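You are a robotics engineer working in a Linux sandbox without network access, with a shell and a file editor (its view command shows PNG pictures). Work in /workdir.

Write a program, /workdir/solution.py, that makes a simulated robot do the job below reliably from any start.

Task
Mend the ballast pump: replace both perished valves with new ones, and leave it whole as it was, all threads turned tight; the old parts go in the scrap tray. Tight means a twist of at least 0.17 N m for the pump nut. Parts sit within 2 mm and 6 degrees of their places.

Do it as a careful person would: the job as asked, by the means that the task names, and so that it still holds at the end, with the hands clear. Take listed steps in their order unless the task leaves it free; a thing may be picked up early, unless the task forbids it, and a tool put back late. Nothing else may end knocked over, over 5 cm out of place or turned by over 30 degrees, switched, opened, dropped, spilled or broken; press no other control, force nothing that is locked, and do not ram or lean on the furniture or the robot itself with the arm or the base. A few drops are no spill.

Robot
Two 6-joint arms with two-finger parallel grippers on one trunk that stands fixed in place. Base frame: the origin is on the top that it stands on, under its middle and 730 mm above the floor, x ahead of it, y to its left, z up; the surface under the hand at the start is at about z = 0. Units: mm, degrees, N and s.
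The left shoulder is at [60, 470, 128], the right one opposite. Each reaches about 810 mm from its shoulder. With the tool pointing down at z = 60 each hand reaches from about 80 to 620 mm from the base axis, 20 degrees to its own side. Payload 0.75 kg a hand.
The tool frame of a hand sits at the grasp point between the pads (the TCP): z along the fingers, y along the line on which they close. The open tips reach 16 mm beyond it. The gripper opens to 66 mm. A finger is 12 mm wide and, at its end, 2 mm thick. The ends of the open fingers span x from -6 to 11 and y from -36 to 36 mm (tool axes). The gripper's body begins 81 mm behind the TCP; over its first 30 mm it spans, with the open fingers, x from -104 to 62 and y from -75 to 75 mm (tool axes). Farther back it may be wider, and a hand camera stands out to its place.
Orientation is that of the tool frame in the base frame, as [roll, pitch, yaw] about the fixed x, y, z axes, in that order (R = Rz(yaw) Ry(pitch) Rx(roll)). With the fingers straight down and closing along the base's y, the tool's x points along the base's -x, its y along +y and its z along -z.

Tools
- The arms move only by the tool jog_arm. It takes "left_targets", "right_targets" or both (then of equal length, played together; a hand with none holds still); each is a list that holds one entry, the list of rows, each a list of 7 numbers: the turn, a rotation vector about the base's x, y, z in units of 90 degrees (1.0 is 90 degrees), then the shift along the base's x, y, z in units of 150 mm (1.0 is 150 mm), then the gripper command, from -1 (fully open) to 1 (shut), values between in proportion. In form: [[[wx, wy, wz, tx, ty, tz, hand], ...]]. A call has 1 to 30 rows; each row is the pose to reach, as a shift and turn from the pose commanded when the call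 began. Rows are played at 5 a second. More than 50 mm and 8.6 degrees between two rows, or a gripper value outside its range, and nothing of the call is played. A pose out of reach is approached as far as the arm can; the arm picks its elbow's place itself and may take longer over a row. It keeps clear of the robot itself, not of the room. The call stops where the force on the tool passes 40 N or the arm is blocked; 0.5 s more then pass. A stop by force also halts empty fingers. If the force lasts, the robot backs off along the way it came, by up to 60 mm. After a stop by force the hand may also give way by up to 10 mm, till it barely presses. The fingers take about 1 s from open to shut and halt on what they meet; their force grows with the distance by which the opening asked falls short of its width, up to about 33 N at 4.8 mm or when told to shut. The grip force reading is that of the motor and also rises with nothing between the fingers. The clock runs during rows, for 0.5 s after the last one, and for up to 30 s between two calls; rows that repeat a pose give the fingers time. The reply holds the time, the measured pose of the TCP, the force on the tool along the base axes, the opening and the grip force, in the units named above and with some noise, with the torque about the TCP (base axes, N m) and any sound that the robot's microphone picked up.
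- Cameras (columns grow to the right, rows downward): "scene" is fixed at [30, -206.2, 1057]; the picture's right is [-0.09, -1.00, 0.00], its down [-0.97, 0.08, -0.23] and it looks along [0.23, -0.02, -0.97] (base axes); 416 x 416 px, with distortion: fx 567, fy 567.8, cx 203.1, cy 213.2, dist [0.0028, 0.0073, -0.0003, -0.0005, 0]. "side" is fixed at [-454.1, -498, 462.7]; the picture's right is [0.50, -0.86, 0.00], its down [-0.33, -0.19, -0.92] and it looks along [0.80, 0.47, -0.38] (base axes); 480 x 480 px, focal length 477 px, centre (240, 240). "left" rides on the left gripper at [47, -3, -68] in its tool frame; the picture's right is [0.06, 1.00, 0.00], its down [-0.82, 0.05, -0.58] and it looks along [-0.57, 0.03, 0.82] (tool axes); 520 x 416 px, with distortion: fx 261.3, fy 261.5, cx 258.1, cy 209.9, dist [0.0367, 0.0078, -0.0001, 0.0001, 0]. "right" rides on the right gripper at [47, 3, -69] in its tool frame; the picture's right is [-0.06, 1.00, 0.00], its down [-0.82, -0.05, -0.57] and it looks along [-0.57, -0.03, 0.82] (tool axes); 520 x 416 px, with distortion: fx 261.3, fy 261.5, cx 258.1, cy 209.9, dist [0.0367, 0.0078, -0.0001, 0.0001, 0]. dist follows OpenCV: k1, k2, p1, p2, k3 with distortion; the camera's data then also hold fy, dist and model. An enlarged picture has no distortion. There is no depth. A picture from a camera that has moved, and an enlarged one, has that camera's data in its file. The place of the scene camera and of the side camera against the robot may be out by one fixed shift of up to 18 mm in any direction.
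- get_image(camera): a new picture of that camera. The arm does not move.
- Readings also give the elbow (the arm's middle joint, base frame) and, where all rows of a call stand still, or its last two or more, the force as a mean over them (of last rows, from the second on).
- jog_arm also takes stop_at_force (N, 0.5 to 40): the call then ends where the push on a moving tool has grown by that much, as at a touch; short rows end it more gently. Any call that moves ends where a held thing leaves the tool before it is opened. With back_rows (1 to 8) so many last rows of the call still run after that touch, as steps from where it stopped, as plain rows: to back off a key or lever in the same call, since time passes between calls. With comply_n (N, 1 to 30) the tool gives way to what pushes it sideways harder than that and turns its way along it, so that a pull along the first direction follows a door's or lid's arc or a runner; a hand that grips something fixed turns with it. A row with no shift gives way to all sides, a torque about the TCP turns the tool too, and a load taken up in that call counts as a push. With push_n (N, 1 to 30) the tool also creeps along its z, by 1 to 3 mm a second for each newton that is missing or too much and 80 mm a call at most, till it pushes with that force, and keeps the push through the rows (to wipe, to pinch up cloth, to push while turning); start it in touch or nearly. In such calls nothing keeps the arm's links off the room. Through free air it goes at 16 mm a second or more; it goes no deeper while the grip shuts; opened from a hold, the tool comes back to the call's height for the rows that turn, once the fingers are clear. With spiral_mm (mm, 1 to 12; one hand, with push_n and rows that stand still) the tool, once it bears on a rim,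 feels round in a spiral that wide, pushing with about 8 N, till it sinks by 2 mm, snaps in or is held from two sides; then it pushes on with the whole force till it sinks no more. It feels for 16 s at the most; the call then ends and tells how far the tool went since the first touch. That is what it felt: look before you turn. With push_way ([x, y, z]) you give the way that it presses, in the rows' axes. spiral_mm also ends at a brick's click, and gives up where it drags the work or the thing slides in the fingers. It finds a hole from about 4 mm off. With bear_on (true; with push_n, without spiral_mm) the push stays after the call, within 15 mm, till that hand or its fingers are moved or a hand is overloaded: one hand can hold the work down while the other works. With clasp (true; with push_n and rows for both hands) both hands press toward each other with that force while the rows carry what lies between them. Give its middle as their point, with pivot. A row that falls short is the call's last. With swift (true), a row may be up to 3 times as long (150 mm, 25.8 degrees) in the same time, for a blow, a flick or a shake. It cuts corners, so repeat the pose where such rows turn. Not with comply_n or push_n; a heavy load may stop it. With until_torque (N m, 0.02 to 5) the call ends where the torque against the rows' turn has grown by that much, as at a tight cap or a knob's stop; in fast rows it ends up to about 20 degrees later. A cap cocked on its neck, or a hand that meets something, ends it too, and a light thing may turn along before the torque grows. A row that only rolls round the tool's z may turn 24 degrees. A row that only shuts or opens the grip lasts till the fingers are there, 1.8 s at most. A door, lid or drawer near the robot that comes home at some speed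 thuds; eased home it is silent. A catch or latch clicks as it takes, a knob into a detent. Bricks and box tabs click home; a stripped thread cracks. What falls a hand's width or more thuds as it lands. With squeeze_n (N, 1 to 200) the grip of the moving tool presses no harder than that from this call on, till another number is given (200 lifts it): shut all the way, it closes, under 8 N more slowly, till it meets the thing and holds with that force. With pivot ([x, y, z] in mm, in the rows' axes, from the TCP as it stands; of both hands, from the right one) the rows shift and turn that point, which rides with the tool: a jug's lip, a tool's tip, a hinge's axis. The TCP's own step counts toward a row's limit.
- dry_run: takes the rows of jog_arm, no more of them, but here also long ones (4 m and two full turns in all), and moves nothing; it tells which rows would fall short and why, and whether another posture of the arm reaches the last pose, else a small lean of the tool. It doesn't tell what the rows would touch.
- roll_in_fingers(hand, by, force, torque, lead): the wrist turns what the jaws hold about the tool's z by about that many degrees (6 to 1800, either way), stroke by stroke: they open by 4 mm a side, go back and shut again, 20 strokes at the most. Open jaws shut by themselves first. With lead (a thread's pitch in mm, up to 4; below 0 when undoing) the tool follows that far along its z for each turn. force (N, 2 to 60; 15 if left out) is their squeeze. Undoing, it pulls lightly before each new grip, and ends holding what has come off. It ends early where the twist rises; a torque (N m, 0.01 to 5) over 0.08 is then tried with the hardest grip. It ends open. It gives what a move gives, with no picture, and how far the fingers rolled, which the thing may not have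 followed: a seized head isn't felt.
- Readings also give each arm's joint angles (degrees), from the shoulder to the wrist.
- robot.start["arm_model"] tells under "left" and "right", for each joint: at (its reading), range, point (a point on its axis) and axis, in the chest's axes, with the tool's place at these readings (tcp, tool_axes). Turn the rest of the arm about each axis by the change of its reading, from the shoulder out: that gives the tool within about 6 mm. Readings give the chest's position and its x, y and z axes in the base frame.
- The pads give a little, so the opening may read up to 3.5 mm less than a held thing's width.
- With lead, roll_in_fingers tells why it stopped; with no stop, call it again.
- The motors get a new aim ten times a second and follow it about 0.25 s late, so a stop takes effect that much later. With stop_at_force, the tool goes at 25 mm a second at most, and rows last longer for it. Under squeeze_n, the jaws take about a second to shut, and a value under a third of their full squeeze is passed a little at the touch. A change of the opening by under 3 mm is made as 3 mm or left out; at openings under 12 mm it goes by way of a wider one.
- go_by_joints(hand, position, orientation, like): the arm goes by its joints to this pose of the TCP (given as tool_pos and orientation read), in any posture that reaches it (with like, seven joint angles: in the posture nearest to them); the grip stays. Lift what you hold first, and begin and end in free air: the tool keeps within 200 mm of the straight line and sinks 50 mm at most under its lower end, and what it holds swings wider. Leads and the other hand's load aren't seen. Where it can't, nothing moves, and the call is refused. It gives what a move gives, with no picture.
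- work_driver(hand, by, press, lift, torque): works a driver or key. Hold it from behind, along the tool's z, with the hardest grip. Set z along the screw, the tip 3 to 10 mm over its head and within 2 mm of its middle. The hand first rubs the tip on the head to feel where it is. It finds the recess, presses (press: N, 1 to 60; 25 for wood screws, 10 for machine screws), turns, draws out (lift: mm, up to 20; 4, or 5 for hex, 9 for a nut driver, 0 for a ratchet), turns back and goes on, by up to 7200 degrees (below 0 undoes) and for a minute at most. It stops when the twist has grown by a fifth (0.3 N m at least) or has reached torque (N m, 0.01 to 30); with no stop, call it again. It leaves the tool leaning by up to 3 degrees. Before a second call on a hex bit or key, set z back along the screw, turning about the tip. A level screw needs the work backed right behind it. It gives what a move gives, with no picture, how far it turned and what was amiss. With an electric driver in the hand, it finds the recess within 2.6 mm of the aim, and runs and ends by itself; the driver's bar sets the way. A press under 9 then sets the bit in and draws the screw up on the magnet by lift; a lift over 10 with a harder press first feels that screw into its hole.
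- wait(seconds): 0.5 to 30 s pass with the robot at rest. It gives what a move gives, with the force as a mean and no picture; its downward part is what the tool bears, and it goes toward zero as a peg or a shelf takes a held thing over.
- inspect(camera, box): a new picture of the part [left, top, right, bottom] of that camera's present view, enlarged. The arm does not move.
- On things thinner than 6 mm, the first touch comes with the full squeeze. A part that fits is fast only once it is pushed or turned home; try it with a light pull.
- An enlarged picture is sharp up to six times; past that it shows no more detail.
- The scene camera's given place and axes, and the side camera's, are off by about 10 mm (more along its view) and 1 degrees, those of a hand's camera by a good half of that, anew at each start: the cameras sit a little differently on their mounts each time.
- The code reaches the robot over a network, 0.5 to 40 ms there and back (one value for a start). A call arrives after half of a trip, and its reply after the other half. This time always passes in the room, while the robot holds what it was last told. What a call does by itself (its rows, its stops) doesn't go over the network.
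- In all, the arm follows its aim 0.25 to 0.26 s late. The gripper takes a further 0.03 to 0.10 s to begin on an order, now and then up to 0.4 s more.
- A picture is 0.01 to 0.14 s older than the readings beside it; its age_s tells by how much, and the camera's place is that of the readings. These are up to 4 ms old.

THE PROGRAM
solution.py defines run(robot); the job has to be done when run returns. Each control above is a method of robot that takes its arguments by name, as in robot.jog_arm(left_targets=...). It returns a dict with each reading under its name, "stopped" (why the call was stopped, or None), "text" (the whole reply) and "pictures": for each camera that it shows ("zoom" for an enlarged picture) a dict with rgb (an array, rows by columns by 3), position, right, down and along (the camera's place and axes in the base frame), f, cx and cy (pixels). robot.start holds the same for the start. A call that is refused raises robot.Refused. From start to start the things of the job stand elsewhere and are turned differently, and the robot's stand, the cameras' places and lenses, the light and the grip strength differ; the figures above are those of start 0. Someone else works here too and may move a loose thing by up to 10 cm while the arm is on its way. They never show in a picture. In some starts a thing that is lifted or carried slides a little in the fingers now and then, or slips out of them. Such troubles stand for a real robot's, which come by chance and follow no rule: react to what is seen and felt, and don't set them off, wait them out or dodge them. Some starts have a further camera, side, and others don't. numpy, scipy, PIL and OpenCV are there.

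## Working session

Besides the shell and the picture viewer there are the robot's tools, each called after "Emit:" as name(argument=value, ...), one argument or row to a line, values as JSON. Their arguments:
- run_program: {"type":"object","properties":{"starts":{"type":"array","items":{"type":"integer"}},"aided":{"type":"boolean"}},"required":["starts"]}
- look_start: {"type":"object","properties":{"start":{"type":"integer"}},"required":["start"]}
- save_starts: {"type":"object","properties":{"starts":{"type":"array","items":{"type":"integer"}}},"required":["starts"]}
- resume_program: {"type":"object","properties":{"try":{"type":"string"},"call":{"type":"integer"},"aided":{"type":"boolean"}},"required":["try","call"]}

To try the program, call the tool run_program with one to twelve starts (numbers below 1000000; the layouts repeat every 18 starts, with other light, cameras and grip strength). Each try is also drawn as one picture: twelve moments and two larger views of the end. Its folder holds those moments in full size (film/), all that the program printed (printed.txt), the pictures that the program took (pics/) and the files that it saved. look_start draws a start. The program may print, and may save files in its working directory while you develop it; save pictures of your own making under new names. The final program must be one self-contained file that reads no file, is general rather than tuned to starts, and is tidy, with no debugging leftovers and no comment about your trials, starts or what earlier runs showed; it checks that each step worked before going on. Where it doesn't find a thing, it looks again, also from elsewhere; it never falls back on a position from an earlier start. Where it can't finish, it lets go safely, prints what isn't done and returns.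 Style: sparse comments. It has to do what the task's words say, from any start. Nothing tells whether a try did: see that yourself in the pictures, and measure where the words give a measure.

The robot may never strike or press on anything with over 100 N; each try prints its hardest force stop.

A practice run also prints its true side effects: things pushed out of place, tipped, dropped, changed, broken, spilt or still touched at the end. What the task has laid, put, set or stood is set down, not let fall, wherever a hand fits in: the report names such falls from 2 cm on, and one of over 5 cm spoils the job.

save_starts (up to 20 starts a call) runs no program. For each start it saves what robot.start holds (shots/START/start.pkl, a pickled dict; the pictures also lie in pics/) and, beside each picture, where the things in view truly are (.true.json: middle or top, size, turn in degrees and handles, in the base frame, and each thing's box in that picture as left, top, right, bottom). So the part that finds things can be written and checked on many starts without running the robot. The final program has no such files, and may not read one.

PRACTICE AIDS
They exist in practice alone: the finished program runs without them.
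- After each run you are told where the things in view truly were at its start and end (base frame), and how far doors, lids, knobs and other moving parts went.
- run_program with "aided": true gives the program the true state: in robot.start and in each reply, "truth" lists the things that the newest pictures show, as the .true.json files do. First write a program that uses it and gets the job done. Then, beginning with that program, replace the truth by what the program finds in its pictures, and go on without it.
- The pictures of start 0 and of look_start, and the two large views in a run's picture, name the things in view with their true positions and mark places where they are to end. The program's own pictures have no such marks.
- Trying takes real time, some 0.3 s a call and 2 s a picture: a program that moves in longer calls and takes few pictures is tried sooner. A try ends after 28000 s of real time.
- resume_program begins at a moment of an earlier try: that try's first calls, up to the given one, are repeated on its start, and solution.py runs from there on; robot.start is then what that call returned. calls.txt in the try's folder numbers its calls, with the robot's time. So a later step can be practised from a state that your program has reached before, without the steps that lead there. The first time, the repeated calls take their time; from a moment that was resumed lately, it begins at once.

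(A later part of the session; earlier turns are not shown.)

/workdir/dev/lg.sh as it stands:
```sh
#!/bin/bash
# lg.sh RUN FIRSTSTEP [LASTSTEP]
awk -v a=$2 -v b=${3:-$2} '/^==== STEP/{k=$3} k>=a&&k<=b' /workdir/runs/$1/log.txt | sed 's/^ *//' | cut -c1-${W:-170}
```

```bash
cd /workdir && dev/lg.sh 028_start13 14 | head -90
```

```text
==== STEP 14 at call 1190: screw on a nut
> screw_on nut
> mount nut
> take nut
> reach_for nut
> best_grasp nut
= best_grasp nut upright bench [143.5 -255.9 0.3] t[0.0 0.0] y-161.3  cpu 0.3 
#1191 1756.9s [-5.1 -50.3 154.0] t[0.9 -8.9] y-86.6 j6 -35.9/-36.8 F [-1.2 -0.8 -3.6] T -0.02 w 35.2 0.0  
#1192 1759.2s [-174.7 -162.5 158.2] t[-0.1 -0.7] y-116.9 j6 7.4/6.9 F [2.9 5.1 1.9] T 0.07 w 35.2 0.0  
#1193 1761.2s [-179.0 -165.2 94.4] t[-0.7 -1.9] y-116.9 j6 8.0/7.0 F [1.0 1.0 4.2] T -0.02 w 35.2 0.0  
> locate nut
fit #1194 brass share 0.70 n 21 d [-0.7 -0.5 -0.0 0.0 0.0 2.9] at [144.0 -255.3 -0.0] t[-0.0 0.0] y-158.4
= locate nut upright bench [144.0 -255.3 -0.0] t[0.0 0.0] y-161.3 True cpu 0.2 [([144.0, -259.0, 7.0], 100.0, 0), ([320.0, -145.0, 96.0], 104.0, 0)]
#1195 1762.8s [-178.8 -165.7 50.4] t[-0.6 -1.7] y-117.0 j6 8.1/6.5 F [0.6 0.7 4.9] T 0.03 w 35.2 0.1  
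#1196 1764.0s [-178.2 -165.8 47.8] t[-0.7 -2.1] y-117.0 j6 8.0/6.5 F [-1.1 -1.6 1.0] T 0.01 w 35.2 0.2  
#1197 1765.1s [-177.3 -163.8 52.5] t[-0.3 -0.9] y-117.1 j6 8.0/6.5 F [-1.0 -0.8 -5.9] T -0.01 w 35.2 0.1  
#1198 1766.3s [-177.6 -164.9 47.6] t[-0.7 -2.0] y-117.1 j6 8.0/6.5 F [-1.3 -2.8 0.2] T 0.01 w 35.2 0.1  
#1199 1767.4s [-176.3 -163.9 51.7] t[-0.3 -1.2] y-117.0 j6 7.8/6.5 F [-0.2 1.4 -4.5] T -0.01 w 35.2 0.0  
#1200 1768.6s [-176.9 -165.7 46.0] t[-0.8 -2.5] y-117.0 j6 7.8/6.5 F [-1.3 -1.9 1.5] T 0.01 w 35.2 0.1  
#1201 1769.7s [-176.1 -163.7 52.5] t[-0.2 -1.0] y-117.0 j6 7.8/6.5 F [1.4 5.0 -1.6] T -0.00 w 35.2 0.1  
#1202 1770.9s [-178.0 -166.1 47.4] t[-0.7 -2.2] y-117.0 j6 8.0/6.5 F [0.6 -1.7 1.9] T 0.05 w 35.2 0.0  
#1203 1772.0s [-176.5 -163.4 51.3] t[-0.3 -1.2] y-117.0 j6 7.9/6.5 F [0.0 -0.1 -4.4] T 0.02 w 35.2 0.0  
#1204 1773.2s [-177.2 -166.0 48.0] t[-0.6 -2.0] y-117.0 j6 7.9/6.5 F [-0.2 1.0 1.7] T 0.00 w 35.2 0.1  
> locate nut
fit #1205 brass share 0.84 n 36 d [0.5 0.4 0.1 -0.0 -0.0 2.9] at [143.6 -255.9 0.1] t[0.0 -0.0] y-158.4
= locate nut upright bench [143.6 -255.9 0.1] t[0.0 0.0] y-161.3 True cpu 0.2 [([144.0, -259.0, 7.0], 100.0, 0), ([320.0, -145.0, 96.0], 104.0, 0)]
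> descend
#1206 1774.6s [-177.3 -165.8 39.0] t[-0.7 -2.1] y-117.1 j6 7.9/6.5 F [0.5 -0.2 3.9] T 0.02 w 35.2 0.0  
#1207 1775.8s [-178.1 -168.1 36.9] t[-0.7 -2.3] y-117.1 j6 8.0/6.5 F [0.1 2.7 2.6] T -0.05 w 35.2 0.0  
#1208 1776.9s [-178.0 -167.9 36.5] t[-0.7 -2.4] y-117.1 j6 8.0/6.5 F [-1.7 -5.4 0.3] T -0.04 w 35.2 0.0  
#1209 1778.0s [-177.4 -166.1 40.4] t[-0.4 -1.4] y-117.1 j6 7.9/6.5 F [1.1 0.4 -5.1] T 0.05 w 35.2 0.1  
#1210 1779.2s [-178.0 -167.7 35.4] t[-0.8 -2.6] y-117.1 j6 8.0/6.5 F [-2.3 -3.4 0.1] T 0.02 w 35.2 0.2  
#1211 1780.3s [-177.2 -165.5 40.2] t[-0.4 -1.4] y-117.1 j6 8.0/6.5 F [0.5 1.2 -3.1] T 0.01 w 35.2 0.1  
#1212 1781.5s [-178.1 -167.8 35.4] t[-0.8 -2.6] y-117.1 j6 8.0/6.5 F [1.2 0.6 3.6] T 0.01 w 35.2 0.0  
#1213 1782.7s [-177.7 -166.5 40.1] t[-0.4 -1.4] y-117.1 j6 8.0/6.5 F [1.7 5.4 -1.6] T 0.02 w 35.2 0.1  
#1214 1783.8s [-178.2 -167.8 34.7] t[-0.8 -2.6] y-117.1 j6 8.0/6.5 F [-0.9 -2.8 1.5] T -0.03 w 35.2 0.1  
#1215 1785.0s [-177.5 -165.8 39.7] t[-0.4 -1.4] y-117.1 j6 8.0/6.5 F [1.0 2.9 -3.1] T 0.02 w 35.2 0.0  
> lower
#1216 1786.5s [-178.4 -168.2 29.0] t[-0.8 -2.9] y-117.5 j6 8.6/6.5 F [0.2 -1.4 2.0] T 0.02 w 35.2 0.0  
#1217 1788.1s [-177.9 -167.2 22.8] t[-0.9 -2.7] y-117.4 j6 8.2/6.5 F [0.5 2.1 1.6] T -0.01 w 35.2 0.0  
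#1218 1789.6s [-178.7 -168.0 18.0] t[-0.9 -2.7] y-117.4 j6 8.5/6.5 F [0.7 0.5 3.1] T 0.04 w 35.2 0.1  
#1219 1790.8s [-178.1 -166.4 19.8] t[-0.6 -2.0] y-117.3 j6 8.3/6.5 F [1.8 6.0 -2.6] T -0.02 w 35.2 0.0  
#1220 1791.9s [-178.6 -167.8 16.5] t[-0.9 -2.7] y-117.3 j6 8.3/6.5 F [-0.6 -0.8 2.3] T -0.04 w 35.2 0.0  
#1221 1793.1s [-178.1 -165.4 21.9] t[-0.3 -1.5] y-117.2 j6 8.4/6.5 F [1.3 3.8 -3.2] T 0.07 w 35.2 0.1  
#1222 1794.2s [-178.5 -166.5 17.9] t[-0.7 -2.2] y-117.2 j6 8.4/6.5 F [-2.3 -4.6 0.8] T -0.02 w 35.2 0.1  
#1223 1795.4s [-177.4 -163.7 22.0] t[-0.3 -1.3] y-117.2 j6 8.4/6.5 F [-0.7 2.0 -4.3] T 0.02 w 35.2 0.2  
#1224 1796.5s [-178.2 -166.2 16.5] t[-0.8 -2.6] y-117.2 j6 8.3/6.5 F [-0.3 1.7 4.6] T -0.03 w 35.2 0.0  
#1225 1797.7s [-177.3 -163.9 22.8] t[-0.2 -1.1] y-117.2 j6 8.3/6.5 F [1.7 6.4 -2.5] T 0.01 w 35.2 0.0  
#1226 1798.8s [-178.4 -167.6 18.0] t[-0.6 -2.2] y-117.2 j6 8.3/6.5 F [-0.4 -0.1 2.2] T 0.02 w 35.2 0.1  
#1227 1800.0s [-177.8 -165.7 20.8] t[-0.3 -1.5] y-117.2 j6 8.3/6.5 F [-0.8 0.1 -4.0] T 0.03 w 35.2 0.0  
#1228 1801.2s [-177.9 -166.2 18.4] t[-0.6 -2.1] y-117.2 j6 8.3/6.5 F [-0.7 -3.2 1.5] T -0.02 w 35.2 0.0  
= reach_for nut upright bench [143.6 -255.9 0.1] t[0.0 0.0] y-161.3  cpu 1.1 
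> close_on nut
#1229 1802.3s [-180.1 -171.8 18.5] t[-1.0 -3.7] y-117.7 j6 9.1/7.3 F [0.8 2.1 -0.8] T -0.03 w 21.1 32.9  
= close_on nut upright bench [143.6 -255.9 0.1] t[0.0 0.0] y-161.3  cpu 0.0 
#1230 1803.9s [-182.3 -176.2 30.8] t[-0.2 -1.6] y-117.5 j6 8.9/6.8 F [3.1 5.9 -1.8] T -0.06 w 20.9 33.0  
= take nut upright hand [-13.8 0.0 17.1] t[0.0 0.0] y45.0  cpu 1.1 
#1231 1805.1s [-183.8 -180.7 55.7] t[-0.9 -2.9] y-117.7 j6 9.2/7.8 F [-0.4 0.4 -5.2] T 0.01 w 20.9 33.0  
#1232 1810.7s [-6.7 29.8 120.9] t[-1.1 -2.8] y-119.9 j6 0.7/-0.4 F [-5.1 -8.3 -2.5] T -0.03 w 20.9 32.6  
#1233 1812.1s [-7.2 27.2 132.9] t[-0.8 -2.2] y-119.9 j6 0.5/-0.4 F [2.9 4.7 -1.5] T -0.02 w 20.9 33.1  
#1234 1813.2s [-7.2 27.7 130.2] t[-0.6 -1.9] y-120.0 j6 0.6/-0.2 F [6.2 9.0 1.0] T 0.00 w 20.9 32.8  
#1235 1814.4s [-7.3 27.6 130.3] t[-0.6 -1.9] y-120.0 j6 0.6/-0.1 F [5.1 8.8 0.8] T -0.01 w 20.9 32.7  
#1236 1815.5s [-8.2 28.0 130.5] t[-0.6 -1.9] y-119.9 j6 0.7/-0.0 F [4.7 7.7 0.0] T 0.04 w 20.9 33.3  
#1237 1816.7s [-8.4 27.9 130.6] t[-0.6 -1.9] y-119.9 j6 0.7/-0.0 F [4.2 6.8 0.6] T 0.02 w 20.9 33.5  
#1238 1817.8s [-8.5 27.8 130.1] t[-0.6 -1.9] y-119.9 j6 0.7/-0.0 F [5.3 9.5 1.7] T 0.01 w 20.9 32.7  
#1239 1819.0s [-8.5 27.7 130.2] t[-0.6 -1.9] y-119.9 j6 0.7/-0.2 F [2.7 5.3 -0.3] T 0.01 w 20.9 32.4  
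#1240 1820.1s [-8.4 27.6 130.5] t[-0.6 -1.8] y-120.0 j6 0.7/-0.2 F [2.7 5.2 -1.4] T -0.01 w 20.9 33.7  
#1241 1821.3s [-8.4 27.6 130.7] t[-0.6 -1.8] y-120.0 j6 0.7/-0.2 F [3.0 5.3 -1.2] T 0.00 w 20.9 33.0  
#1242 1822.4s [-8.3 27.6 130.9] t[-0.5 -1.8] y-120.0 j6 0.7/-0.2 F [3.5 4.7 -1.1] T 0.00 w 20.9 32.5  
#1243 1823.6s [-8.2 27.5 130.9] t[-0.5 -1.8] y-120.0 j6 0.7/-0.2 F [2.1 4.3 -1.1] T -0.03 w 20.9 33.4  
> check_hold nut
fit #1244 brass share 0.97 n 31 d [4.4 -0.0 0.5 0.0 -0.1 0.0] at [306.8 -71.2 119.3] t[-0.3 -1.7] y-119.5
= check_hold nut upright hand [-9.4 -0.0 17.5] t[0.1 0.0] y45.0 True cpu 0.0 [([316.0, -65.0, 120.0], 99.0, 1), ([320.0, -145.0, 96.0], 104.0, 0)]
SLID nut #1244 [4.4 -0.0 0.5 0.0 -0.1 0.0] [4.4 -0.0 0.4]
#1245 1824.8s [-6.0 30.4 122.6] t[-0.7 -1.9] y-120.0 j6 0.6/-0.2 F [-4.6 -7.2 -1.9] T 0.01 w 20.9 32.3  
#1246 1826.0s [-5.8 31.0 123.2] t[-0.7 -1.8] y-120.0 j6 0.6/-0.0 F [-1.0 -0.8 -3.3] T 0.01 w 20.9 32.6  
#1247 1827.1s [-6.1 31.3 123.5] t[-0.6 -1.7] y-119.9 j6 0.6/0.0 F [0.4 0.6 -2.2] T 0.01 w 20.9 33.2  
#1248 1828.3s [-6.4 31.6 124.0] t[-0.6 -1.7] y-119.9 j6 0.7/0.2 F [0.1 -0.8 -3.2] T -0.02 w 20.9 33.2  
#1249 1829.4s [-6.5 31.7 124.4] t[-0.6 -1.7] y-119.9 j6 0.7/0.2 F [0.0 -0.2 -3.0] T 0.02 w 20.9 33.1  
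#1250 1830.6s [-6.9 32.5 123.9] t[-0.6 -1.6] y-119.9 j6 0.8/0.2 F [-0.4 -1.4 1.2] T 0.03 w 20.9 33.4  
#1251 1831.7s [-7.2 32.0 124.6] t[-0.7 -1.7] y-120.0 j6 0.8/0.0 F [0.5 1.9 -1.4] T 0.04 w 20.9 33.4  
#1252 1832.9s [-6.4 31.8 124.8] t[-0.7 -1.7] y-120.0 j6 0.7/-0.1 F [2.5 4.8 0.5] T -0.01 w 20.9 33.2  
#1253 1834.0s [-6.4 31.7 125.1] t[-0.7 -1.6] y-120.0 j6 0.7/-0.1 F [2.3 4.7 -0.1] T 0.01 w 20.9 32.9  
#1254 1835.2s [-6.4 31.7 125.2] t[-0.7 -1.6] y-120.0 j6 0.7/-0.1 F [3.2 4.8 0.6] T 0.05 w 20.9 32.9  
#1255 1836.3s [-6.4 31.8 125.4] t[-0.7 -1.6] y-120.0 j6 0.7/-0.1 F [3.7 4.5 -0.8] T 0.06 w 20.9 32.3  
#1256 1837.5s [-7.5 31.7 120.3] t[-1.0 -2.1] y-120.0 j6 0.8/-0.1 F [-3.4 -6.7 -1.6] T 0.01 w 20.9 32.7  
#1257 1838.6s [-7.2 31.7 120.4] t[-0.9 -2.1] y-120.0 j6 0.8/-0.2 F [3.5 6.4 -0.6] T -0.02 w 20.9 32.8  
#1258 1839.8s [-7.1 31.6 120.8] t[-0.9 -2.1] y-120.0 j6 0.8/-0.3 F [2.6 5.6 -0.9] T -0.01 w 20.9 32.8  
> lower
#1259 1841.2s [-6.3 31.2 121.0] t[-0.8 -2.0] y-120.0 j6 0.7/-0.3 F [2.5 5.3 -0.1] T 0.01 w 20.9 32.8  
```

```bash
cd /workdir && cat dev/jt.py; python3 dev/jt.py 028_start13 14 1190 1262 | cut -c1-200
```

```text
"""python3 dev/jt.py RUN step a b : joint-space view of calls a..b (replay with the run's own solution)"""
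import sys; sys.path.insert(0,'/workdir/dev')
from replay import *
g=globals(); setup(g)
run_,step,a,b=sys.argv[1],*map(int,sys.argv[2:5])
job,R=job_at(g,run_,step)
jog=Arm.jog
def J(s,aims,**o):
    q0,sag=s.q,s.sag; r=jog(s,aims,**o); n=R.k+R.base
    if a<=n<=b: print(n,'aim-q0',fm((aims[-1]-q0)/DEG,2),'dq',fm((s.q-q0)/DEG,2),'lag',fm((s.q-aims[-1])/DEG,2),'sag',fm(sag/DEG,2))
    if n>b: raise Done()
    return r
Arm.jog=J
try:
    for k,(text,fn,args) in enumerate(job.steps()):
        if k>=step: job.persist(fn,args)
except Done: pass
1191 aim-q0 [-0.81 -2.51 -0.66 1.45 0.63 -1.28] dq [0.02 -0.02 -1.82 -0.00 2.57 -0.38] lag [0.83 2.49 -1.17 -1.45 1.94 0.90] sag [0.60 1.17 -1.20 -0.60 1.40 1.00]
1192 aim-q0 [13.26 -40.98 44.78 6.59 -12.70 42.73] dq [13.49 -38.62 42.60 5.69 -10.01 43.29] lag [0.23 2.36 -2.18 -0.91 2.69 0.56] sag [0.60 1.54 -1.45 -0.60 1.40 0.82]
1193 aim-q0 [0.03 4.29 11.23 0.91 -15.92 -0.41] dq [0.62 4.90 9.02 0.15 -12.63 0.58] lag [0.60 0.61 -2.21 -0.75 3.30 0.98] sag [0.35 1.41 -1.90 -0.60 1.40 0.64]
1195 aim-q0 [-1.14 5.12 7.17 0.75 -14.10 -1.53] dq [-0.07 5.33 5.10 -0.05 -10.64 0.11] lag [1.07 0.22 -2.07 -0.81 3.46 1.64] sag [0.60 1.56 -1.93 -0.60 1.40 1.00]
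1196 aim-q0 [-1.07 0.17 1.37 0.81 -3.46 -1.64] dq [-0.14 0.68 -0.01 -0.01 -0.28 -0.11] lag [0.93 0.51 -1.38 -0.82 3.17 1.53] sag [0.60 1.17 -1.79 -0.60 1.40 1.00]
1197 aim-q0 [-0.93 -2.69 1.25 0.82 -3.17 -1.53] dq [-0.04 -1.09 -0.10 -0.00 -0.01 -0.01] lag [0.89 1.61 -1.35 -0.82 3.16 1.51] sag [0.60 1.46 -1.66 -0.60 1.40 1.00]
1198 aim-q0 [-0.89 1.10 1.35 0.82 -3.16 -1.51] dq [-0.04 1.29 -0.05 0.02 -0.07 0.02] lag [0.85 0.20 -1.40 -0.80 3.09 1.53] sag [0.60 0.66 -1.63 -0.60 1.40 1.00]
1199 aim-q0 [-0.85 -2.59 1.40 0.80 -3.09 -1.53] dq [-0.15 -0.98 -0.05 -0.10 0.06 -0.20] lag [0.70 1.60 -1.45 -0.90 3.15 1.34] sag [0.60 1.15 -1.63 -0.60 1.40 1.00]
1200 aim-q0 [-0.70 0.79 1.98 0.90 -3.15 -1.34] dq [-0.00 1.43 0.00 -0.03 -0.03 0.00] lag [0.69 0.64 -1.98 -0.93 3.13 1.34] sag [0.58 0.65 -1.63 -0.60 1.40 1.00]
1201 aim-q0 [-0.69 -3.48 2.05 0.93 -3.13 -1.34] dq [-0.03 -1.65 -0.01 0.04 0.04 -0.02] lag [0.67 1.83 -2.05 -0.89 3.17 1.32] sag [0.58 1.59 -1.70 -0.60 1.40 1.00]
1202 aim-q0 [-0.41 0.78 2.13 0.89 -3.17 -1.32] dq [0.24 1.10 0.21 -0.03 0.01 0.22] lag [0.64 0.32 -1.92 -0.92 3.18 1.54] sag [0.58 0.88 -1.77 -0.60 1.40 1.00]
1203 aim-q0 [-0.91 -2.61 1.23 0.92 -3.18 -1.54] dq [-0.09 -0.69 -0.30 0.00 -0.01 -0.09] lag [0.82 1.91 -1.54 -0.92 3.17 1.45] sag [0.60 1.27 -1.64 -0.60 1.40 1.00]
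1204 aim-q0 [-0.82 0.29 2.27 0.92 -3.17 -1.45] dq [-0.07 0.53 0.30 -0.01 -0.02 -0.03] lag [0.75 0.24 -1.96 -0.93 3.14 1.42] sag [0.60 0.96 -1.82 -0.60 1.40 1.00]
1206 aim-q0 [-0.75 1.24 3.06 0.93 -6.08 -1.39] dq [-0.01 1.50 0.75 0.04 -2.15 0.02] lag [0.75 0.26 -2.32 -0.89 3.93 1.41] sag [0.60 1.19 -1.68 -0.60 1.40 1.00]
1207 aim-q0 [-0.75 -0.26 2.67 0.89 -3.93 -1.41] dq [0.01 -0.00 0.53 -0.07 -0.35 0.03] lag [0.76 0.26 -2.14 -0.96 3.58 1.44] sag [0.60 1.21 -2.04 -0.60 1.40 1.00]
1208 aim-q0 [-0.76 -0.26 1.41 0.96 -3.58 -1.44] dq [0.01 0.18 -0.08 0.01 0.01 0.00] lag [0.77 0.44 -1.49 -0.95 3.59 1.44] sag [0.60 1.21 -1.86 -0.60 1.40 1.00]
1209 aim-q0 [-0.77 -2.36 1.39 0.95 -3.59 -1.44] dq [-0.03 -0.93 -0.06 0.06 -0.02 -0.03] lag [0.73 1.43 -1.45 -0.89 3.57 1.41] sag [0.60 1.21 -1.77 -0.60 1.40 1.00]
1210 aim-q0 [-0.73 1.20 1.41 0.89 -3.57 -1.41] dq [0.04 1.30 -0.02 -0.05 -0.05 0.03] lag [0.77 0.10 -1.43 -0.94 3.52 1.44] sag [0.60 0.48 -1.73 -0.60 1.40 1.00]
1211 aim-q0 [-0.77 -2.57 1.43 0.94 -3.52 -1.44] dq [-0.02 -1.18 -0.06 0.03 -0.01 0.03] lag [0.76 1.38 -1.50 -0.91 3.51 1.47] sag [0.60 1.05 -1.71 -0.60 1.40 1.00]
1212 aim-q0 [-0.76 1.13 2.04 0.91 -3.51 -1.47] dq [0.02 1.19 0.07 -0.05 0.05 0.02] lag [0.78 0.06 -1.97 -0.96 3.56 1.50] sag [0.60 0.43 -1.71 -0.60 1.40 1.00]
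1213 aim-q0 [-0.78 -2.53 1.97 0.96 -3.56 -1.50] dq [0.00 -1.35 0.12 0.07 -0.02 -0.02] lag [0.78 1.18 -1.85 -0.89 3.54 1.48] sag [0.60 1.01 -1.71 -0.60 1.40 1.00]
1214 aim-q0 [-0.78 1.49 1.29 0.89 -3.54 -1.48] dq [0.03 1.43 -0.05 -0.05 -0.15 0.03] lag [0.81 -0.05 -1.34 -0.94 3.40 1.51] sag [0.60 0.23 -1.71 -0.60 1.40 1.00]
1215 aim-q0 [-0.78 -2.51 1.25 0.94 -3.40 -1.51] dq [-0.01 -1.27 -0.00 0.03 -0.04 -0.01] lag [0.77 1.23 -1.25 -0.91 3.35 1.50] sag [0.60 0.90 -1.62 -0.60 1.40 1.00]
1216 aim-q0 [-0.75 2.27 2.25 0.91 -4.86 -1.50] dq [0.10 2.32 0.41 -0.17 -1.15 0.57] lag [0.85 0.06 -1.84 -1.08 3.71 2.07] sag [0.60 0.28 -1.53 -0.60 1.40 1.00]
1217 aim-q0 [-0.87 0.97 2.34 1.08 -5.23 -2.07] dq [-0.15 1.18 0.37 0.20 -1.69 -0.36] lag [0.72 0.21 -1.97 -0.88 3.54 1.71] sag [0.60 0.28 -1.53 -0.60 1.40 1.00]
1218 aim-q0 [-0.72 0.76 2.40 0.88 -4.94 -1.71] dq [0.16 0.69 0.55 -0.07 -1.20 0.27] lag [0.87 -0.07 -1.85 -0.96 3.74 1.98] sag [0.60 0.28 -1.53 -0.60 1.40 1.00]
1219 aim-q0 [-0.87 -1.74 1.89 0.96 -3.87 -1.98] dq [-0.04 -0.55 0.08 0.06 -0.36 -0.18] lag [0.84 1.20 -1.81 -0.90 3.51 1.80] sag [0.60 0.28 -1.53 -0.60 1.40 1.00]
1220 aim-q0 [-0.84 0.74 1.81 0.90 -3.51 -1.80] dq [-0.00 0.85 0.00 -0.01 -0.03 -0.00] lag [0.83 0.10 -1.81 -0.91 3.47 1.80] sag [0.60 0.25 -1.53 -0.60 1.40 1.00]
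1221 aim-q0 [-0.83 -2.81 1.81 0.91 -3.47 -1.80] dq [0.17 -1.41 0.04 -0.09 0.00 0.12] lag [1.00 1.40 -1.78 -1.00 3.47 1.92] sag [0.60 1.05 -1.53 -0.60 1.40 1.00]
1222 aim-q0 [-1.00 1.10 1.22 1.00 -3.47 -1.92] dq [-0.02 1.05 -0.03 0.02 -0.19 -0.02] lag [0.97 -0.04 -1.25 -0.98 3.29 1.90] sag [0.60 0.45 -1.53 -0.60 1.40 1.00]
1223 aim-q0 [-0.97 -2.31 1.25 0.98 -3.29 -1.90] dq [-0.01 -0.87 -0.20 0.02 0.02 -0.01] lag [0.96 1.44 -1.44 -0.96 3.30 1.89] sag [0.60 0.91 -1.53 -0.60 1.40 1.00]
1224 aim-q0 [-0.96 0.87 2.00 0.96 -3.30 -1.89] dq [-0.04 1.42 -0.01 -0.01 0.02 -0.07] lag [0.92 0.55 -2.01 -0.97 3.33 1.82] sag [0.60 0.49 -1.53 -0.60 1.40 1.00]
1225 aim-q0 [-0.92 -3.45 2.22 0.97 -3.33 -1.82] dq [-0.01 -1.73 0.13 0.00 -0.04 -0.00] lag [0.92 1.72 -2.09 -0.97 3.29 1.82] sag [0.60 1.50 -1.73 -0.60 1.40 1.00]
1226 aim-q0 [-0.92 0.90 2.17 0.97 -3.29 -1.82] dq [-0.04 0.93 0.30 -0.05 -0.02 -0.00] lag [0.88 0.03 -1.87 -1.02 3.27 1.82] sag [0.60 0.77 -1.81 -0.60 1.40 1.00]
1227 aim-q0 [-0.88 -2.14 1.09 1.02 -3.27 -1.82] dq [0.03 -0.63 -0.08 -0.01 -0.07 -0.03] lag [0.91 1.51 -1.17 -1.03 3.21 1.79] sag [0.60 0.98 -1.59 -0.60 1.40 1.00]
1228 aim-q0 [-0.91 0.81 1.02 1.03 -3.21 -1.79] dq [-0.06 0.75 -0.15 0.03 0.04 0.01] lag [0.86 -0.06 -1.18 -1.00 3.25 1.80] sag [0.60 0.56 -1.45 -0.60 1.40 1.00]
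1229 aim-q0 [-0.60 -0.89 1.46 0.60 -1.40 -1.00] dq [0.17 0.01 0.05 -0.22 1.62 0.78] lag [0.77 0.90 -1.41 -0.82 3.02 1.78] sag [0.60 0.89 -1.46 -0.60 1.40 1.00]
1230 aim-q0 [-0.77 -6.12 3.65 1.22 -2.88 -2.25] dq [0.09 -4.62 1.44 0.03 0.86 -0.17] lag [0.87 1.50 -2.20 -1.19 3.75 2.08] sag [0.60 0.89 -1.46 -0.60 1.40 1.00]
1231 aim-q0 [-0.87 -5.49 -0.97 0.68 4.48 -1.15] dq [0.03 -3.80 -2.49 0.09 7.83 0.29] lag [0.89 1.69 -1.51 -0.59 3.36 1.44] sag [0.60 0.89 -1.46 -0.60 1.40 1.00]
1232 aim-q0 [-11.30 41.11 -67.41 0.91 23.65 -9.59] dq [-10.58 42.86 -70.28 -0.26 27.39 -8.50] lag [0.72 1.75 -2.86 -1.17 3.73 1.08] sag [0.60 0.74 -1.79 -0.60 1.40 1.00]
1233 aim-q0 [-0.72 -5.28 2.97 1.17 -2.85 -1.08] dq [-0.12 -1.44 0.00 0.05 0.72 -0.18] lag [0.60 3.85 -2.96 -1.13 3.58 0.90] sag [0.60 2.20 -2.20 -0.60 1.40 1.00]
1234 aim-q0 [-0.35 -3.67 3.84 1.12 -4.63 -0.73] dq [0.03 -0.08 0.64 0.00 -0.91 0.09] lag [0.38 3.58 -3.19 -1.12 3.72 0.82] sag [0.60 2.20 -2.20 -0.60 1.40 0.98]
1235 aim-q0 [-0.29 -3.58 3.19 1.12 -3.72 -0.73] dq [0.00 -0.04 0.05 0.00 -0.02 0.00] lag [0.29 3.54 -3.14 -1.12 3.70 0.73] sag [0.50 2.20 -2.20 -0.60 1.40 0.90]
1236 aim-q0 [-0.20 -3.54 3.14 1.12 -3.70 -0.64] dq [0.11 -0.03 0.01 0.01 0.02 0.11] lag [0.31 3.51 -3.13 -1.12 3.73 0.75] sag [0.41 2.20 -2.20 -0.60 1.40 0.81]
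1237 aim-q0 [-0.31 -3.51 3.13 1.12 -3.73 -0.75] dq [0.01 -0.06 0.08 0.00 -0.03 0.01] lag [0.32 3.45 -3.06 -1.11 3.70 0.76] sag [0.41 2.20 -2.20 -0.60 1.40 0.81]
1238 aim-q0 [-0.56 -3.45 3.06 1.11 -3.70 -0.76] dq [0.00 -0.01 0.11 0.00 -0.09 0.00] lag [0.57 3.45 -2.95 -1.11 3.60 0.76] sag [0.41 2.20 -2.20 -0.60 1.40 0.81]
1239 aim-q0 [-0.60 -3.45 2.95 1.11 -3.60 -0.92] dq [-0.01 -0.03 0.04 -0.00 -0.03 -0.00] lag [0.60 3.41 -2.91 -1.11 3.57 0.92] sag [0.45 2.20 -2.20 -0.60 1.40 0.81]
1240 aim-q0 [-0.63 -3.41 2.91 1.11 -3.57 -0.92] dq [-0.01 -0.06 0.03 -0.00 -0.03 -0.01] lag [0.62 3.36 -2.88 -1.12 3.54 0.91] sag [0.48 2.20 -2.20 -0.60 1.40 0.84]
1241 aim-q0 [-0.62 -3.36 2.88 1.12 -3.54 -0.91] dq [0.00 -0.02 -0.01 -0.00 0.01 -0.00] lag [0.62 3.34 -2.89 -1.12 3.55 0.91] sag [0.50 2.20 -2.20 -0.60 1.40 0.84]
1242 aim-q0 [-0.62 -3.34 2.89 1.12 -3.55 -0.91] dq [-0.01 -0.03 0.02 -0.00 -0.02 -0.00] lag [0.61 3.31 -2.87 -1.12 3.53 0.91] sag [0.50 2.20 -2.20 -0.60 1.40 0.84]
1243 aim-q0 [-0.61 -3.31 2.87 1.12 -3.53 -0.91] dq [-0.02 -0.01 0.01 -0.01 -0.03 -0.01] lag [0.59 3.30 -2.87 -1.13 3.50 0.90] sag [0.50 2.20 -2.20 -0.60 1.40 0.84]
1245 aim-q0 [-0.59 -0.14 1.72 1.13 -4.07 -0.90] dq [-0.08 1.17 -0.29 0.11 -0.68 -0.08] lag [0.51 1.31 -2.02 -1.03 3.39 0.82] sag [0.50 2.20 -2.20 -0.60 1.40 0.84]
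1246 aim-q0 [-0.27 -3.21 2.58 1.03 -3.39 -0.67] dq [0.01 -0.01 -0.10 0.00 -0.03 0.01] lag [0.28 3.20 -2.68 -1.02 3.36 0.68] sag [0.50 2.20 -2.20 -0.60 1.40 0.84]
1247 aim-q0 [-0.18 -3.20 2.68 1.02 -3.36 -0.59] dq [0.05 0.00 -0.06 0.00 0.04 -0.03] lag [0.23 3.20 -2.74 -1.02 3.40 0.57] sag [0.40 2.20 -2.20 -0.60 1.40 0.76]
1248 aim-q0 [-0.19 -3.20 2.74 1.02 -3.40 -0.46] dq [0.06 -0.05 -0.02 -0.01 -0.01 0.08] lag [0.24 3.15 -2.76 -1.03 3.39 0.54] sag [0.35 2.20 -2.20 -0.60 1.40 0.65]
1249 aim-q0 [-0.24 -3.15 2.76 1.03 -3.39 -0.54] dq [0.01 -0.03 -0.02 0.00 0.02 0.01] lag [0.26 3.12 -2.78 -1.03 3.42 0.54] sag [0.35 2.20 -2.20 -0.60 1.40 0.62]
1250 aim-q0 [-0.26 -1.22 2.78 1.03 -3.42 -0.54] dq [0.05 0.08 -0.03 0.08 -0.10 0.07] lag [0.31 1.30 -2.81 -0.95 3.31 0.62] sag [0.35 2.20 -2.20 -0.60 1.40 0.62]
1251 aim-q0 [-0.55 -3.20 2.81 0.95 -3.31 -0.75] dq [-0.00 0.03 -0.18 0.01 0.36 0.04] lag [0.54 3.23 -2.99 -0.93 3.68 0.79] sag [0.35 2.20 -2.20 -0.60 1.40 0.62]
1252 aim-q0 [-0.62 -3.23 2.99 0.93 -3.68 -0.87] dq [-0.09 -0.05 0.02 0.00 -0.07 -0.09] lag [0.53 3.18 -2.97 -0.93 3.61 0.78] sag [0.42 2.20 -2.20 -0.60 1.40 0.71]
1253 aim-q0 [-0.53 -3.18 2.97 0.93 -3.61 -0.78] dq [-0.02 -0.04 0.02 0.02 -0.01 -0.01] lag [0.51 3.15 -2.95 -0.92 3.60 0.77] sag [0.42 2.20 -2.20 -0.60 1.40 0.71]
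1254 aim-q0 [-0.27 -3.15 2.95 0.92 -3.60 -0.77] dq [-0.00 -0.02 0.02 0.00 -0.01 -0.00] lag [0.27 3.12 -2.93 -0.92 3.59 0.77] sag [0.42 2.20 -2.20 -0.60 1.40 0.71]
1255 aim-q0 [-0.23 -3.12 2.93 0.92 -3.59 -0.77] dq [0.02 -0.01 -0.02 -0.02 0.01 0.01] lag [0.25 3.11 -2.95 -0.93 3.59 0.78] sag [0.39 2.20 -2.20 -0.60 1.40 0.71]
1256 aim-q0 [-0.25 -1.21 2.95 0.93 -3.59 -0.78] dq [0.10 0.48 0.21 0.01 -0.08 0.10] lag [0.35 1.69 -2.74 -0.93 3.51 0.88] sag [0.37 2.20 -2.20 -0.60 1.40 0.71]
1257 aim-q0 [-0.57 -3.59 2.74 0.93 -3.51 -0.98] dq [-0.01 -0.01 -0.01 -0.05 -0.04 0.00] lag [0.57 3.58 -2.75 -0.98 3.48 0.98] sag [0.37 2.20 -2.20 -0.60 1.40 0.80]
1258 aim-q0 [-0.64 -3.58 2.75 0.98 -3.48 -1.08] dq [-0.02 -0.04 0.01 0.01 0.00 -0.01] lag [0.62 3.54 -2.74 -0.97 3.48 1.07] sag [0.45 2.20 -2.20 -0.60 1.40 0.90]
1259 aim-q0 [-0.67 -3.40 3.29 0.97 -4.16 -1.15] dq [-0.08 -0.06 0.05 -0.05 -0.10 -0.09] lag [0.58 3.33 -3.24 -1.01 4.06 1.06] sag [0.50 2.20 -2.20 -0.60 1.40 0.99]
1260 aim-q0 [-0.34 -3.20 3.64 1.01 -4.57 -1.06] dq [0.04 -0.11 0.45 -0.12 -0.79 -0.00] lag [0.38 3.10 -3.19 -1.13 3.78 1.06] sag [0.50 2.20 -2.20 -0.60 1.40 0.99]
1261 aim-q0 [-0.38 -1.14 3.45 1.13 -4.12 -1.06] dq [0.01 -0.07 0.13 -0.01 -0.13 0.06] lag [0.40 1.07 -3.32 -1.14 3.99 1.12] sag [0.50 2.20 -2.20 -0.60 1.40 0.99]
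1262 aim-q0 [-0.40 -3.55 0.42 1.14 -0.91 -1.13] dq [0.03 -0.00 -1.83 0.11 2.20 -0.29] lag [0.43 3.55 -2.24 -1.03 3.11 0.83] sag [0.50 2.20 -2.20 -0.60 1.40 0.99]
```

```bash
cd /workdir && dev/lg.sh 028_start13 14 | sed -n 90,190p
```

```text
#1259 1841.2s [-6.3 31.2 121.0] t[-0.8 -2.0] y-120.0 j6 0.7/-0.3 F [2.5 5.3 -0.1] T 0.01 w 20.9 32.8  
#1260 1842.7s [-5.8 31.9 119.5] t[-0.5 -1.7] y-119.9 j6 0.7/-0.3 F [4.5 8.6 4.0] T -0.03 w 20.9 33.3  
#1261 1844.0s [-6.0 31.8 119.4] t[-0.4 -1.6] y-120.0 j6 0.8/-0.3 F [1.4 1.1 11.7] T 0.00 w 20.7 33.3  
#1262 1845.2s [-6.4 32.3 129.0] t[-0.7 -1.9] y-119.7 j6 0.5/-0.3 F [-0.4 -0.7 -4.4] T 0.00 w 20.7 32.7  
#1263 1846.4s [-5.3 31.5 129.3] t[-0.7 -1.9] y-119.9 j6 0.5/0.0 F [1.9 2.5 -2.2] T 0.04 w 20.7 32.9  
#1264 1847.5s [-5.5 31.6 129.7] t[-0.7 -1.8] y-120.1 j6 0.8/0.3 F [2.5 4.2 -2.5] T 0.00 w 20.7 32.7  
#1265 1848.7s [-6.8 32.7 129.9] t[-0.7 -1.8] y-119.9 j6 0.8/-0.0 F [4.7 7.7 -0.3] T -0.01 w 20.7 32.9  
#1266 1849.8s [-6.4 32.5 130.1] t[-0.6 -1.8] y-120.0 j6 0.8/-0.1 F [1.8 2.7 -2.4] T 0.01 w 20.7 33.0  
#1267 1851.0s [-6.3 32.3 130.3] t[-0.6 -1.7] y-120.0 j6 0.8/-0.2 F [1.3 3.2 -2.4] T 0.03 w 20.7 32.7  
#1268 1852.1s [-5.6 32.0 130.6] t[-0.6 -1.7] y-119.9 j6 0.6/-0.2 F [0.9 1.9 -2.8] T 0.01 w 20.7 32.5  
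#1269 1853.3s [-5.7 32.1 130.9] t[-0.6 -1.7] y-119.9 j6 0.6/-0.1 F [2.3 3.8 -1.1] T 0.00 w 20.7 32.6  
#1270 1854.4s [-5.8 32.1 131.2] t[-0.6 -1.6] y-119.9 j6 0.6/0.0 F [3.8 2.3 -1.3] T 0.01 w 20.7 33.2  
#1271 1855.6s [-5.9 32.1 131.4] t[-0.6 -1.6] y-119.9 j6 0.6/0.1 F [2.1 3.4 -1.6] T 0.03 w 20.7 33.4  
> check_hold nut
fit #1272 brass share 1.00 n 33 d [-0.0 -0.0 -0.6 0.0 0.2 0.0] at [311.2 -62.7 120.7] t[-0.5 -1.8] y-119.5
fit #1272 brass share 1.00 n 33 d [-0.1 -0.0 -0.4 0.0 -0.0 0.0] at [311.3 -62.6 120.5] t[-0.4 -1.6] y-119.5
= check_hold nut upright hand [-9.5 -0.0 17.1] t[0.1 0.0] y45.0 True cpu 0.1 [([318.0, -60.0, 120.0], 99.0, 1), ([320.0, -145.0, 96.0], 104.0, 0)]
#1273 1856.8s [-6.8 30.9 120.8] t[-0.8 -2.1] y-120.0 j6 0.7/0.2 F [-4.6 -6.3 -2.6] T -0.03 w 20.7 32.8  
#1274 1858.0s [-6.7 30.9 121.0] t[-0.8 -2.0] y-120.0 j6 0.8/0.2 F [3.5 5.2 0.0] T -0.01 w 20.7 32.9  
#1275 1859.1s [-6.8 31.1 121.2] t[-0.8 -2.0] y-120.0 j6 0.8/-0.0 F [2.9 5.4 -0.9] T -0.02 w 20.7 32.8  
#1276 1860.3s [-7.1 31.2 121.4] t[-0.8 -2.0] y-120.0 j6 0.8/-0.1 F [2.6 3.4 -2.8] T -0.00 w 20.7 33.2  
#1277 1861.4s [-6.9 31.2 121.8] t[-0.8 -1.9] y-120.0 j6 0.8/-0.2 F [1.7 3.5 -2.2] T -0.05 w 20.7 33.2  
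#1278 1862.6s [-6.8 31.1 121.9] t[-0.7 -1.9] y-120.0 j6 0.8/-0.2 F [2.4 3.8 -0.9] T -0.04 w 20.7 33.0  
#1279 1863.8s [-6.2 30.7 122.3] t[-0.7 -1.9] y-120.0 j6 0.7/-0.3 F [0.7 1.6 -3.1] T 0.00 w 20.7 32.8  
#1280 1864.9s [-6.2 30.8 122.6] t[-0.7 -1.8] y-120.0 j6 0.7/-0.3 F [0.7 2.7 -1.2] T -0.02 w 20.7 33.2  
#1281 1866.0s [-6.5 31.0 122.8] t[-0.7 -1.8] y-119.8 j6 0.5/-0.3 F [1.3 1.0 -2.9] T 0.00 w 20.7 32.9  
#1282 1867.2s [-6.4 31.2 123.2] t[-0.7 -1.8] y-119.8 j6 0.5/-0.1 F [2.2 3.4 -1.6] T 0.03 w 20.7 33.2  
#1283 1868.4s [-6.5 31.2 123.7] t[-0.6 -1.7] y-119.8 j6 0.5/0.1 F [1.7 4.6 -1.4] T -0.01 w 20.7 33.2  
#1284 1869.5s [-6.5 31.3 124.0] t[-0.6 -1.7] y-120.2 j6 1.0/0.3 F [-0.6 -1.1 -3.9] T 0.03 w 20.7 33.2  
#1285 1870.7s [-7.1 31.8 122.6] t[-0.8 -1.8] y-120.1 j6 0.9/-0.2 F [-2.0 -3.1 0.9] T 0.03 w 20.5 32.8  
#1286 1871.8s [-7.2 31.7 123.2] t[-0.8 -1.8] y-120.0 j6 0.8/-0.4 F [-0.3 0.6 -2.6] T 0.03 w 20.5 33.4  
> lower
#1287 1873.2s [-6.0 32.2 123.3] t[-0.5 -1.6] y-120.0 j6 0.7/-0.4 F [4.1 7.7 0.9] T -0.04 w 20.5 32.9  
#1288 1874.7s [-5.5 32.0 119.5] t[-0.8 -1.8] y-120.1 j6 0.7/-0.4 F [1.7 2.0 13.1] T 0.01 w 20.5 33.0  
#1289 1875.9s [-1.4 40.8 130.3] t[0.5 0.2] y-119.9 j6 0.7/-0.1 F [0.0 -0.8 -3.2] T 0.01 w 20.5 33.1  
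#1290 1877.0s [-5.4 34.6 130.7] t[-0.6 -1.5] y-119.9 j6 0.7/-0.0 F [6.0 8.9 -0.5] T 0.00 w 20.5 32.6  
#1291 1878.2s [-5.5 34.4 130.8] t[-0.6 -1.6] y-119.9 j6 0.7/0.0 F [5.7 7.3 0.6] T 0.02 w 20.5 33.4  
#1292 1879.3s [-5.7 34.1 130.8] t[-0.6 -1.6] y-119.9 j6 0.7/0.1 F [4.7 7.1 0.1] T -0.05 w 20.5 32.8  
#1293 1880.5s [-5.8 34.0 131.0] t[-0.6 -1.6] y-119.9 j6 0.7/0.2 F [4.7 7.1 -0.6] T 0.00 w 20.5 33.3  
#1294 1881.6s [-6.4 33.1 129.4] t[-0.7 -1.8] y-120.3 j6 1.1/0.3 F [4.3 8.2 0.1] T -0.01 w 20.5 32.8  
#1295 1882.8s [-6.5 33.1 129.7] t[-0.8 -1.8] y-120.1 j6 0.9/-0.2 F [4.2 5.9 -1.0] T 0.00 w 20.5 33.0  
#1296 1884.1s [-6.6 33.1 130.0] t[-0.7 -1.7] y-120.1 j6 0.9/-0.3 F [2.5 4.2 -1.2] T 0.04 w 20.5 32.7  
#1297 1885.3s [-6.7 33.2 130.3] t[-0.7 -1.7] y-120.1 j6 0.9/-0.3 F [1.0 2.0 -2.9] T -0.03 w 20.5 32.6  
#1298 1886.5s [-6.5 33.1 130.6] t[-0.7 -1.7] y-119.9 j6 0.7/-0.3 F [1.1 3.1 -3.5] T -0.00 w 20.5 32.7  
> check_hold nut
fit #1299 brass share 0.97 n 32 d [-0.4 0.0 -0.4 -0.0 -0.1 -0.0] at [310.7 -61.5 119.7] t[-0.4 -1.6] y-119.4
fit #1299 brass share 0.97 n 32 d [-0.4 0.0 -0.4 -0.0 -0.0 -0.0] at [310.7 -61.4 119.7] t[-0.5 -1.7] y-119.4
= check_hold nut upright hand [-9.8 0.0 17.1] t[0.1 0.0] y45.0 True cpu 0.1 [([318.0, -59.0, 120.0], 99.0, 1), ([320.0, -145.0, 96.0], 104.0, 0)]
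#1300 1887.7s [-6.1 33.5 128.2] t[-0.5 -1.4] y-119.9 j6 0.7/-0.1 F [4.2 6.6 0.9] T -0.02 w 20.5 33.0  
#1301 1888.8s [-5.9 32.6 122.1] t[-0.7 -1.9] y-120.2 j6 1.0/0.0 F [-2.8 -4.1 -0.9] T -0.02 w 20.5 32.9  
#1302 1890.0s [-6.6 33.2 122.1] t[-0.8 -1.8] y-120.0 j6 0.8/-0.3 F [2.3 2.3 -1.9] T -0.02 w 20.5 32.9  
#1303 1891.1s [-6.6 33.2 122.4] t[-0.8 -1.8] y-119.7 j6 0.6/-0.3 F [1.9 3.0 -2.3] T 0.01 w 20.5 33.1  
#1304 1892.3s [-6.3 32.8 122.4] t[-0.8 -1.8] y-119.9 j6 0.7/0.1 F [3.1 4.8 -1.9] T 0.04 w 20.5 33.1  
#1305 1893.5s [-6.2 32.8 122.7] t[-0.8 -1.8] y-120.0 j6 0.7/0.1 F [1.4 3.4 -1.3] T 0.02 w 20.5 33.1  
#1306 1894.6s [-6.1 32.9 123.2] t[-0.7 -1.7] y-120.2 j6 0.9/0.2 F [1.6 0.9 -2.5] T 0.03 w 20.5 32.6  
#1307 1895.8s [-6.2 33.0 123.4] t[-0.7 -1.7] y-119.9 j6 0.7/-0.1 F [3.6 5.1 -0.6] T -0.01 w 20.5 32.8  
#1308 1896.9s [-6.2 33.0 123.6] t[-0.7 -1.7] y-119.9 j6 0.7/0.1 F [2.9 4.8 -0.3] T 0.01 w 20.5 32.9  
#1309 1898.1s [-6.4 33.0 123.8] t[-0.7 -1.7] y-119.9 j6 0.7/0.2 F [1.7 3.9 -1.0] T 0.01 w 20.5 32.7  
#1310 1899.2s [-6.4 33.0 124.0] t[-0.7 -1.6] y-119.9 j6 0.7/0.2 F [3.8 4.2 -1.1] T 0.00 w 20.5 33.3  
#1311 1900.4s [-6.5 33.0 124.1] t[-0.7 -1.6] y-119.9 j6 0.7/0.3 F [4.8 6.8 1.1] T 0.02 w 20.5 33.3  
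#1312 1901.5s [-6.2 32.9 124.2] t[-0.5 -1.7] y-120.4 j6 1.2/0.4 F [3.3 3.2 -1.8] T 0.04 w 20.5 33.0  
#1313 1902.7s [-6.3 32.7 123.1] t[-0.5 -1.6] y-120.0 j6 0.8/-0.2 F [5.2 9.3 0.9] T -0.03 w 20.5 32.8  
> lower
#1314 1904.0s [-5.6 32.3 120.8] t[-0.6 -1.7] y-120.0 j6 0.7/-0.3 F [0.0 1.9 2.9] T -0.03 w 20.5 33.2  
#1315 1905.4s [-5.6 32.3 119.5] t[-0.6 -1.8] y-120.0 j6 0.8/-0.1 F [1.2 1.4 13.1] T 0.05 w 20.5 32.6  
#1316 1906.5s [-5.5 33.5 131.0] t[-0.7 -1.9] y-119.7 j6 0.5/-0.4 F [-0.3 -2.1 -3.8] T -0.04 w 20.5 33.5  
#1317 1907.7s [-4.5 32.9 131.4] t[-0.7 -1.8] y-120.0 j6 0.7/-0.1 F [4.5 7.3 0.4] T 0.04 w 20.5 32.8  
#1318 1908.8s [-4.7 32.7 131.0] t[-0.7 -1.9] y-120.0 j6 0.7/-0.3 F [6.0 8.5 -0.1] T 0.02 w 20.5 32.9  
#1319 1910.0s [-5.1 32.5 130.6] t[-0.7 -1.9] y-119.7 j6 0.4/-0.3 F [6.8 8.9 1.5] T -0.00 w 20.5 32.8  
#1320 1911.1s [-5.2 32.4 130.7] t[-0.7 -1.9] y-120.2 j6 0.9/0.1 F [2.2 4.9 -1.0] T 0.02 w 20.5 33.2  
#1321 1912.2s [-5.5 32.6 130.9] t[-0.7 -1.9] y-120.0 j6 0.7/-0.3 F [4.2 6.0 -0.4] T -0.01 w 20.5 33.3  
#1322 1913.4s [-5.5 32.6 131.1] t[-0.7 -1.9] y-119.8 j6 0.5/-0.4 F [3.7 7.6 0.7] T -0.04 w 20.5 33.6  
#1323 1914.5s [-5.6 32.4 131.2] t[-0.7 -1.9] y-120.0 j6 0.7/-0.1 F [5.4 8.8 1.4] T 0.04 w 20.5 33.0  
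#1324 1915.7s [-5.6 32.3 131.1] t[-0.7 -1.9] y-120.0 j6 0.7/-0.3 F [5.2 9.4 1.5] T -0.00 w 20.2 32.6  
#1325 1916.9s [-5.6 32.2 131.1] t[-0.7 -1.9] y-120.0 j6 0.7/-0.4 F [4.9 8.7 0.7] T -0.02 w 20.2 32.7  
> check_hold nut
TROUBLE in check_hold the nut is not in the hand
TROUBLE in mount the nut is not in the hand
TROUBLE in screw_on the nut is not in the hand
> recover
#1326 1918.0s [-7.3 27.8 135.6] t[-1.3 -3.2] y-120.0 j6 0.7/-0.3 F [-3.1 -5.4 -2.3] T -0.01 w 35.2 0.1  
!! heard: thud, thud
#1327 1919.2s [-9.1 24.3 155.2] t[-2.1 -4.6] y-120.0 j6 0.6/-0.4 F [0.2 -1.6 -4.0] T -0.01 w 35.2 0.2  
> examine nut
> look_round nut
#1328 1922.7s [-45.4 47.9 156.2] t[-2.4 -0.6] y164.6 j6 80.1/80.2 F [5.2 9.7 2.0] T 0.01 w 66.0 0.1  
#1331 1926.3s [-26.7 -2.7 156.9] t[0.1 -2.3] y-120.4 j6 1.6/0.7 F [5.1 9.0 1.8] T 0.00 w 66.0 0.1  
#1334 1930.0s [29.7 3.6 156.1] t[0.9 -0.4] y-45.3 j6 -79.2/-80.3 F [-3.2 -2.4 0.2] T -0.01 w 66.0 0.1  
#1337 1933.4s [42.0 62.2 154.7] t[0.0 1.4] y29.4 j6 -151.8/-152.5 F [-6.6 -10.9 -4.5] T -0.00 w 66.0 0.0  
= look_round nut upright bench [316.2 -54.4 0.0] t[0.0 -0.0] y-164.6  cpu 0.9 
= examine nut upright bench [316.2 -54.4 0.0] t[0.0 -0.0] y-164.6 False cpu 1.9 [([-958.0, -271.0, -718.0], 11.0, 90), ([320.0, -145.0, 96.0], 104.0, 0)]
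EXAM #1339 nut near [316 -54 0] -> None [([-958.0, -271.0, -718.0], 11.0, 90), ([320.0, -145.0, 96.0], 104.0, 0)] cpu 2
> hunt nut
#1340 1937.2s [30.9 47.7 249.8] t[-0.1 1.6] y29.9 j6 -151.9/-152.2 F [-7.6 -10.9 -6.9] T -0.00 w 66.0 0.0  
#1341 1942.5s [43.8 -143.0 253.8] t[-0.4 -3.3] y-132.8 j6 -6.5/-7.1 F [6.8 5.1 3.4] T 0.00 w 66.0 0.0  
#1342 1944.9s [47.0 -198.4 254.5] t[-2.9 -1.9] y179.7 j6 32.6/32.4 F [7.0 4.9 3.9] T 0.00 w 66.0 0.1  
#1344 1946.9s [-64.5 -200.2 252.1] t[-1.3 -0.6] y179.5 j6 44.5/44.3 F [4.7 4.0 3.9] T -0.00 w 66.0 0.0  
#1346 1948.8s [-181.3 -197.2 250.6] t[-1.1 -0.3] y179.5 j6 68.4/68.5 F [2.4 4.1 2.9] T -0.03 w 66.0 0.1  
#1348 1951.0s [-297.4 -115.0 247.7] t[-1.2 -1.5] y179.5 j6 100.4/101.4 F [0.0 -5.7 -3.5] T -0.02 w 66.0 0.1  
#1350 1953.5s [-178.7 26.1 252.6] t[-1.0 -0.6] y178.8 j6 82.0/82.0 F [-3.1 -8.9 -6.1] T 0.01 w 66.0 0.0  
#1352 1955.6s [-62.0 23.8 251.6] t[-1.4 -1.2] y179.6 j6 66.4/66.0 F [-3.6 -9.2 -5.0] T -0.00 w 66.0 0.1  
```

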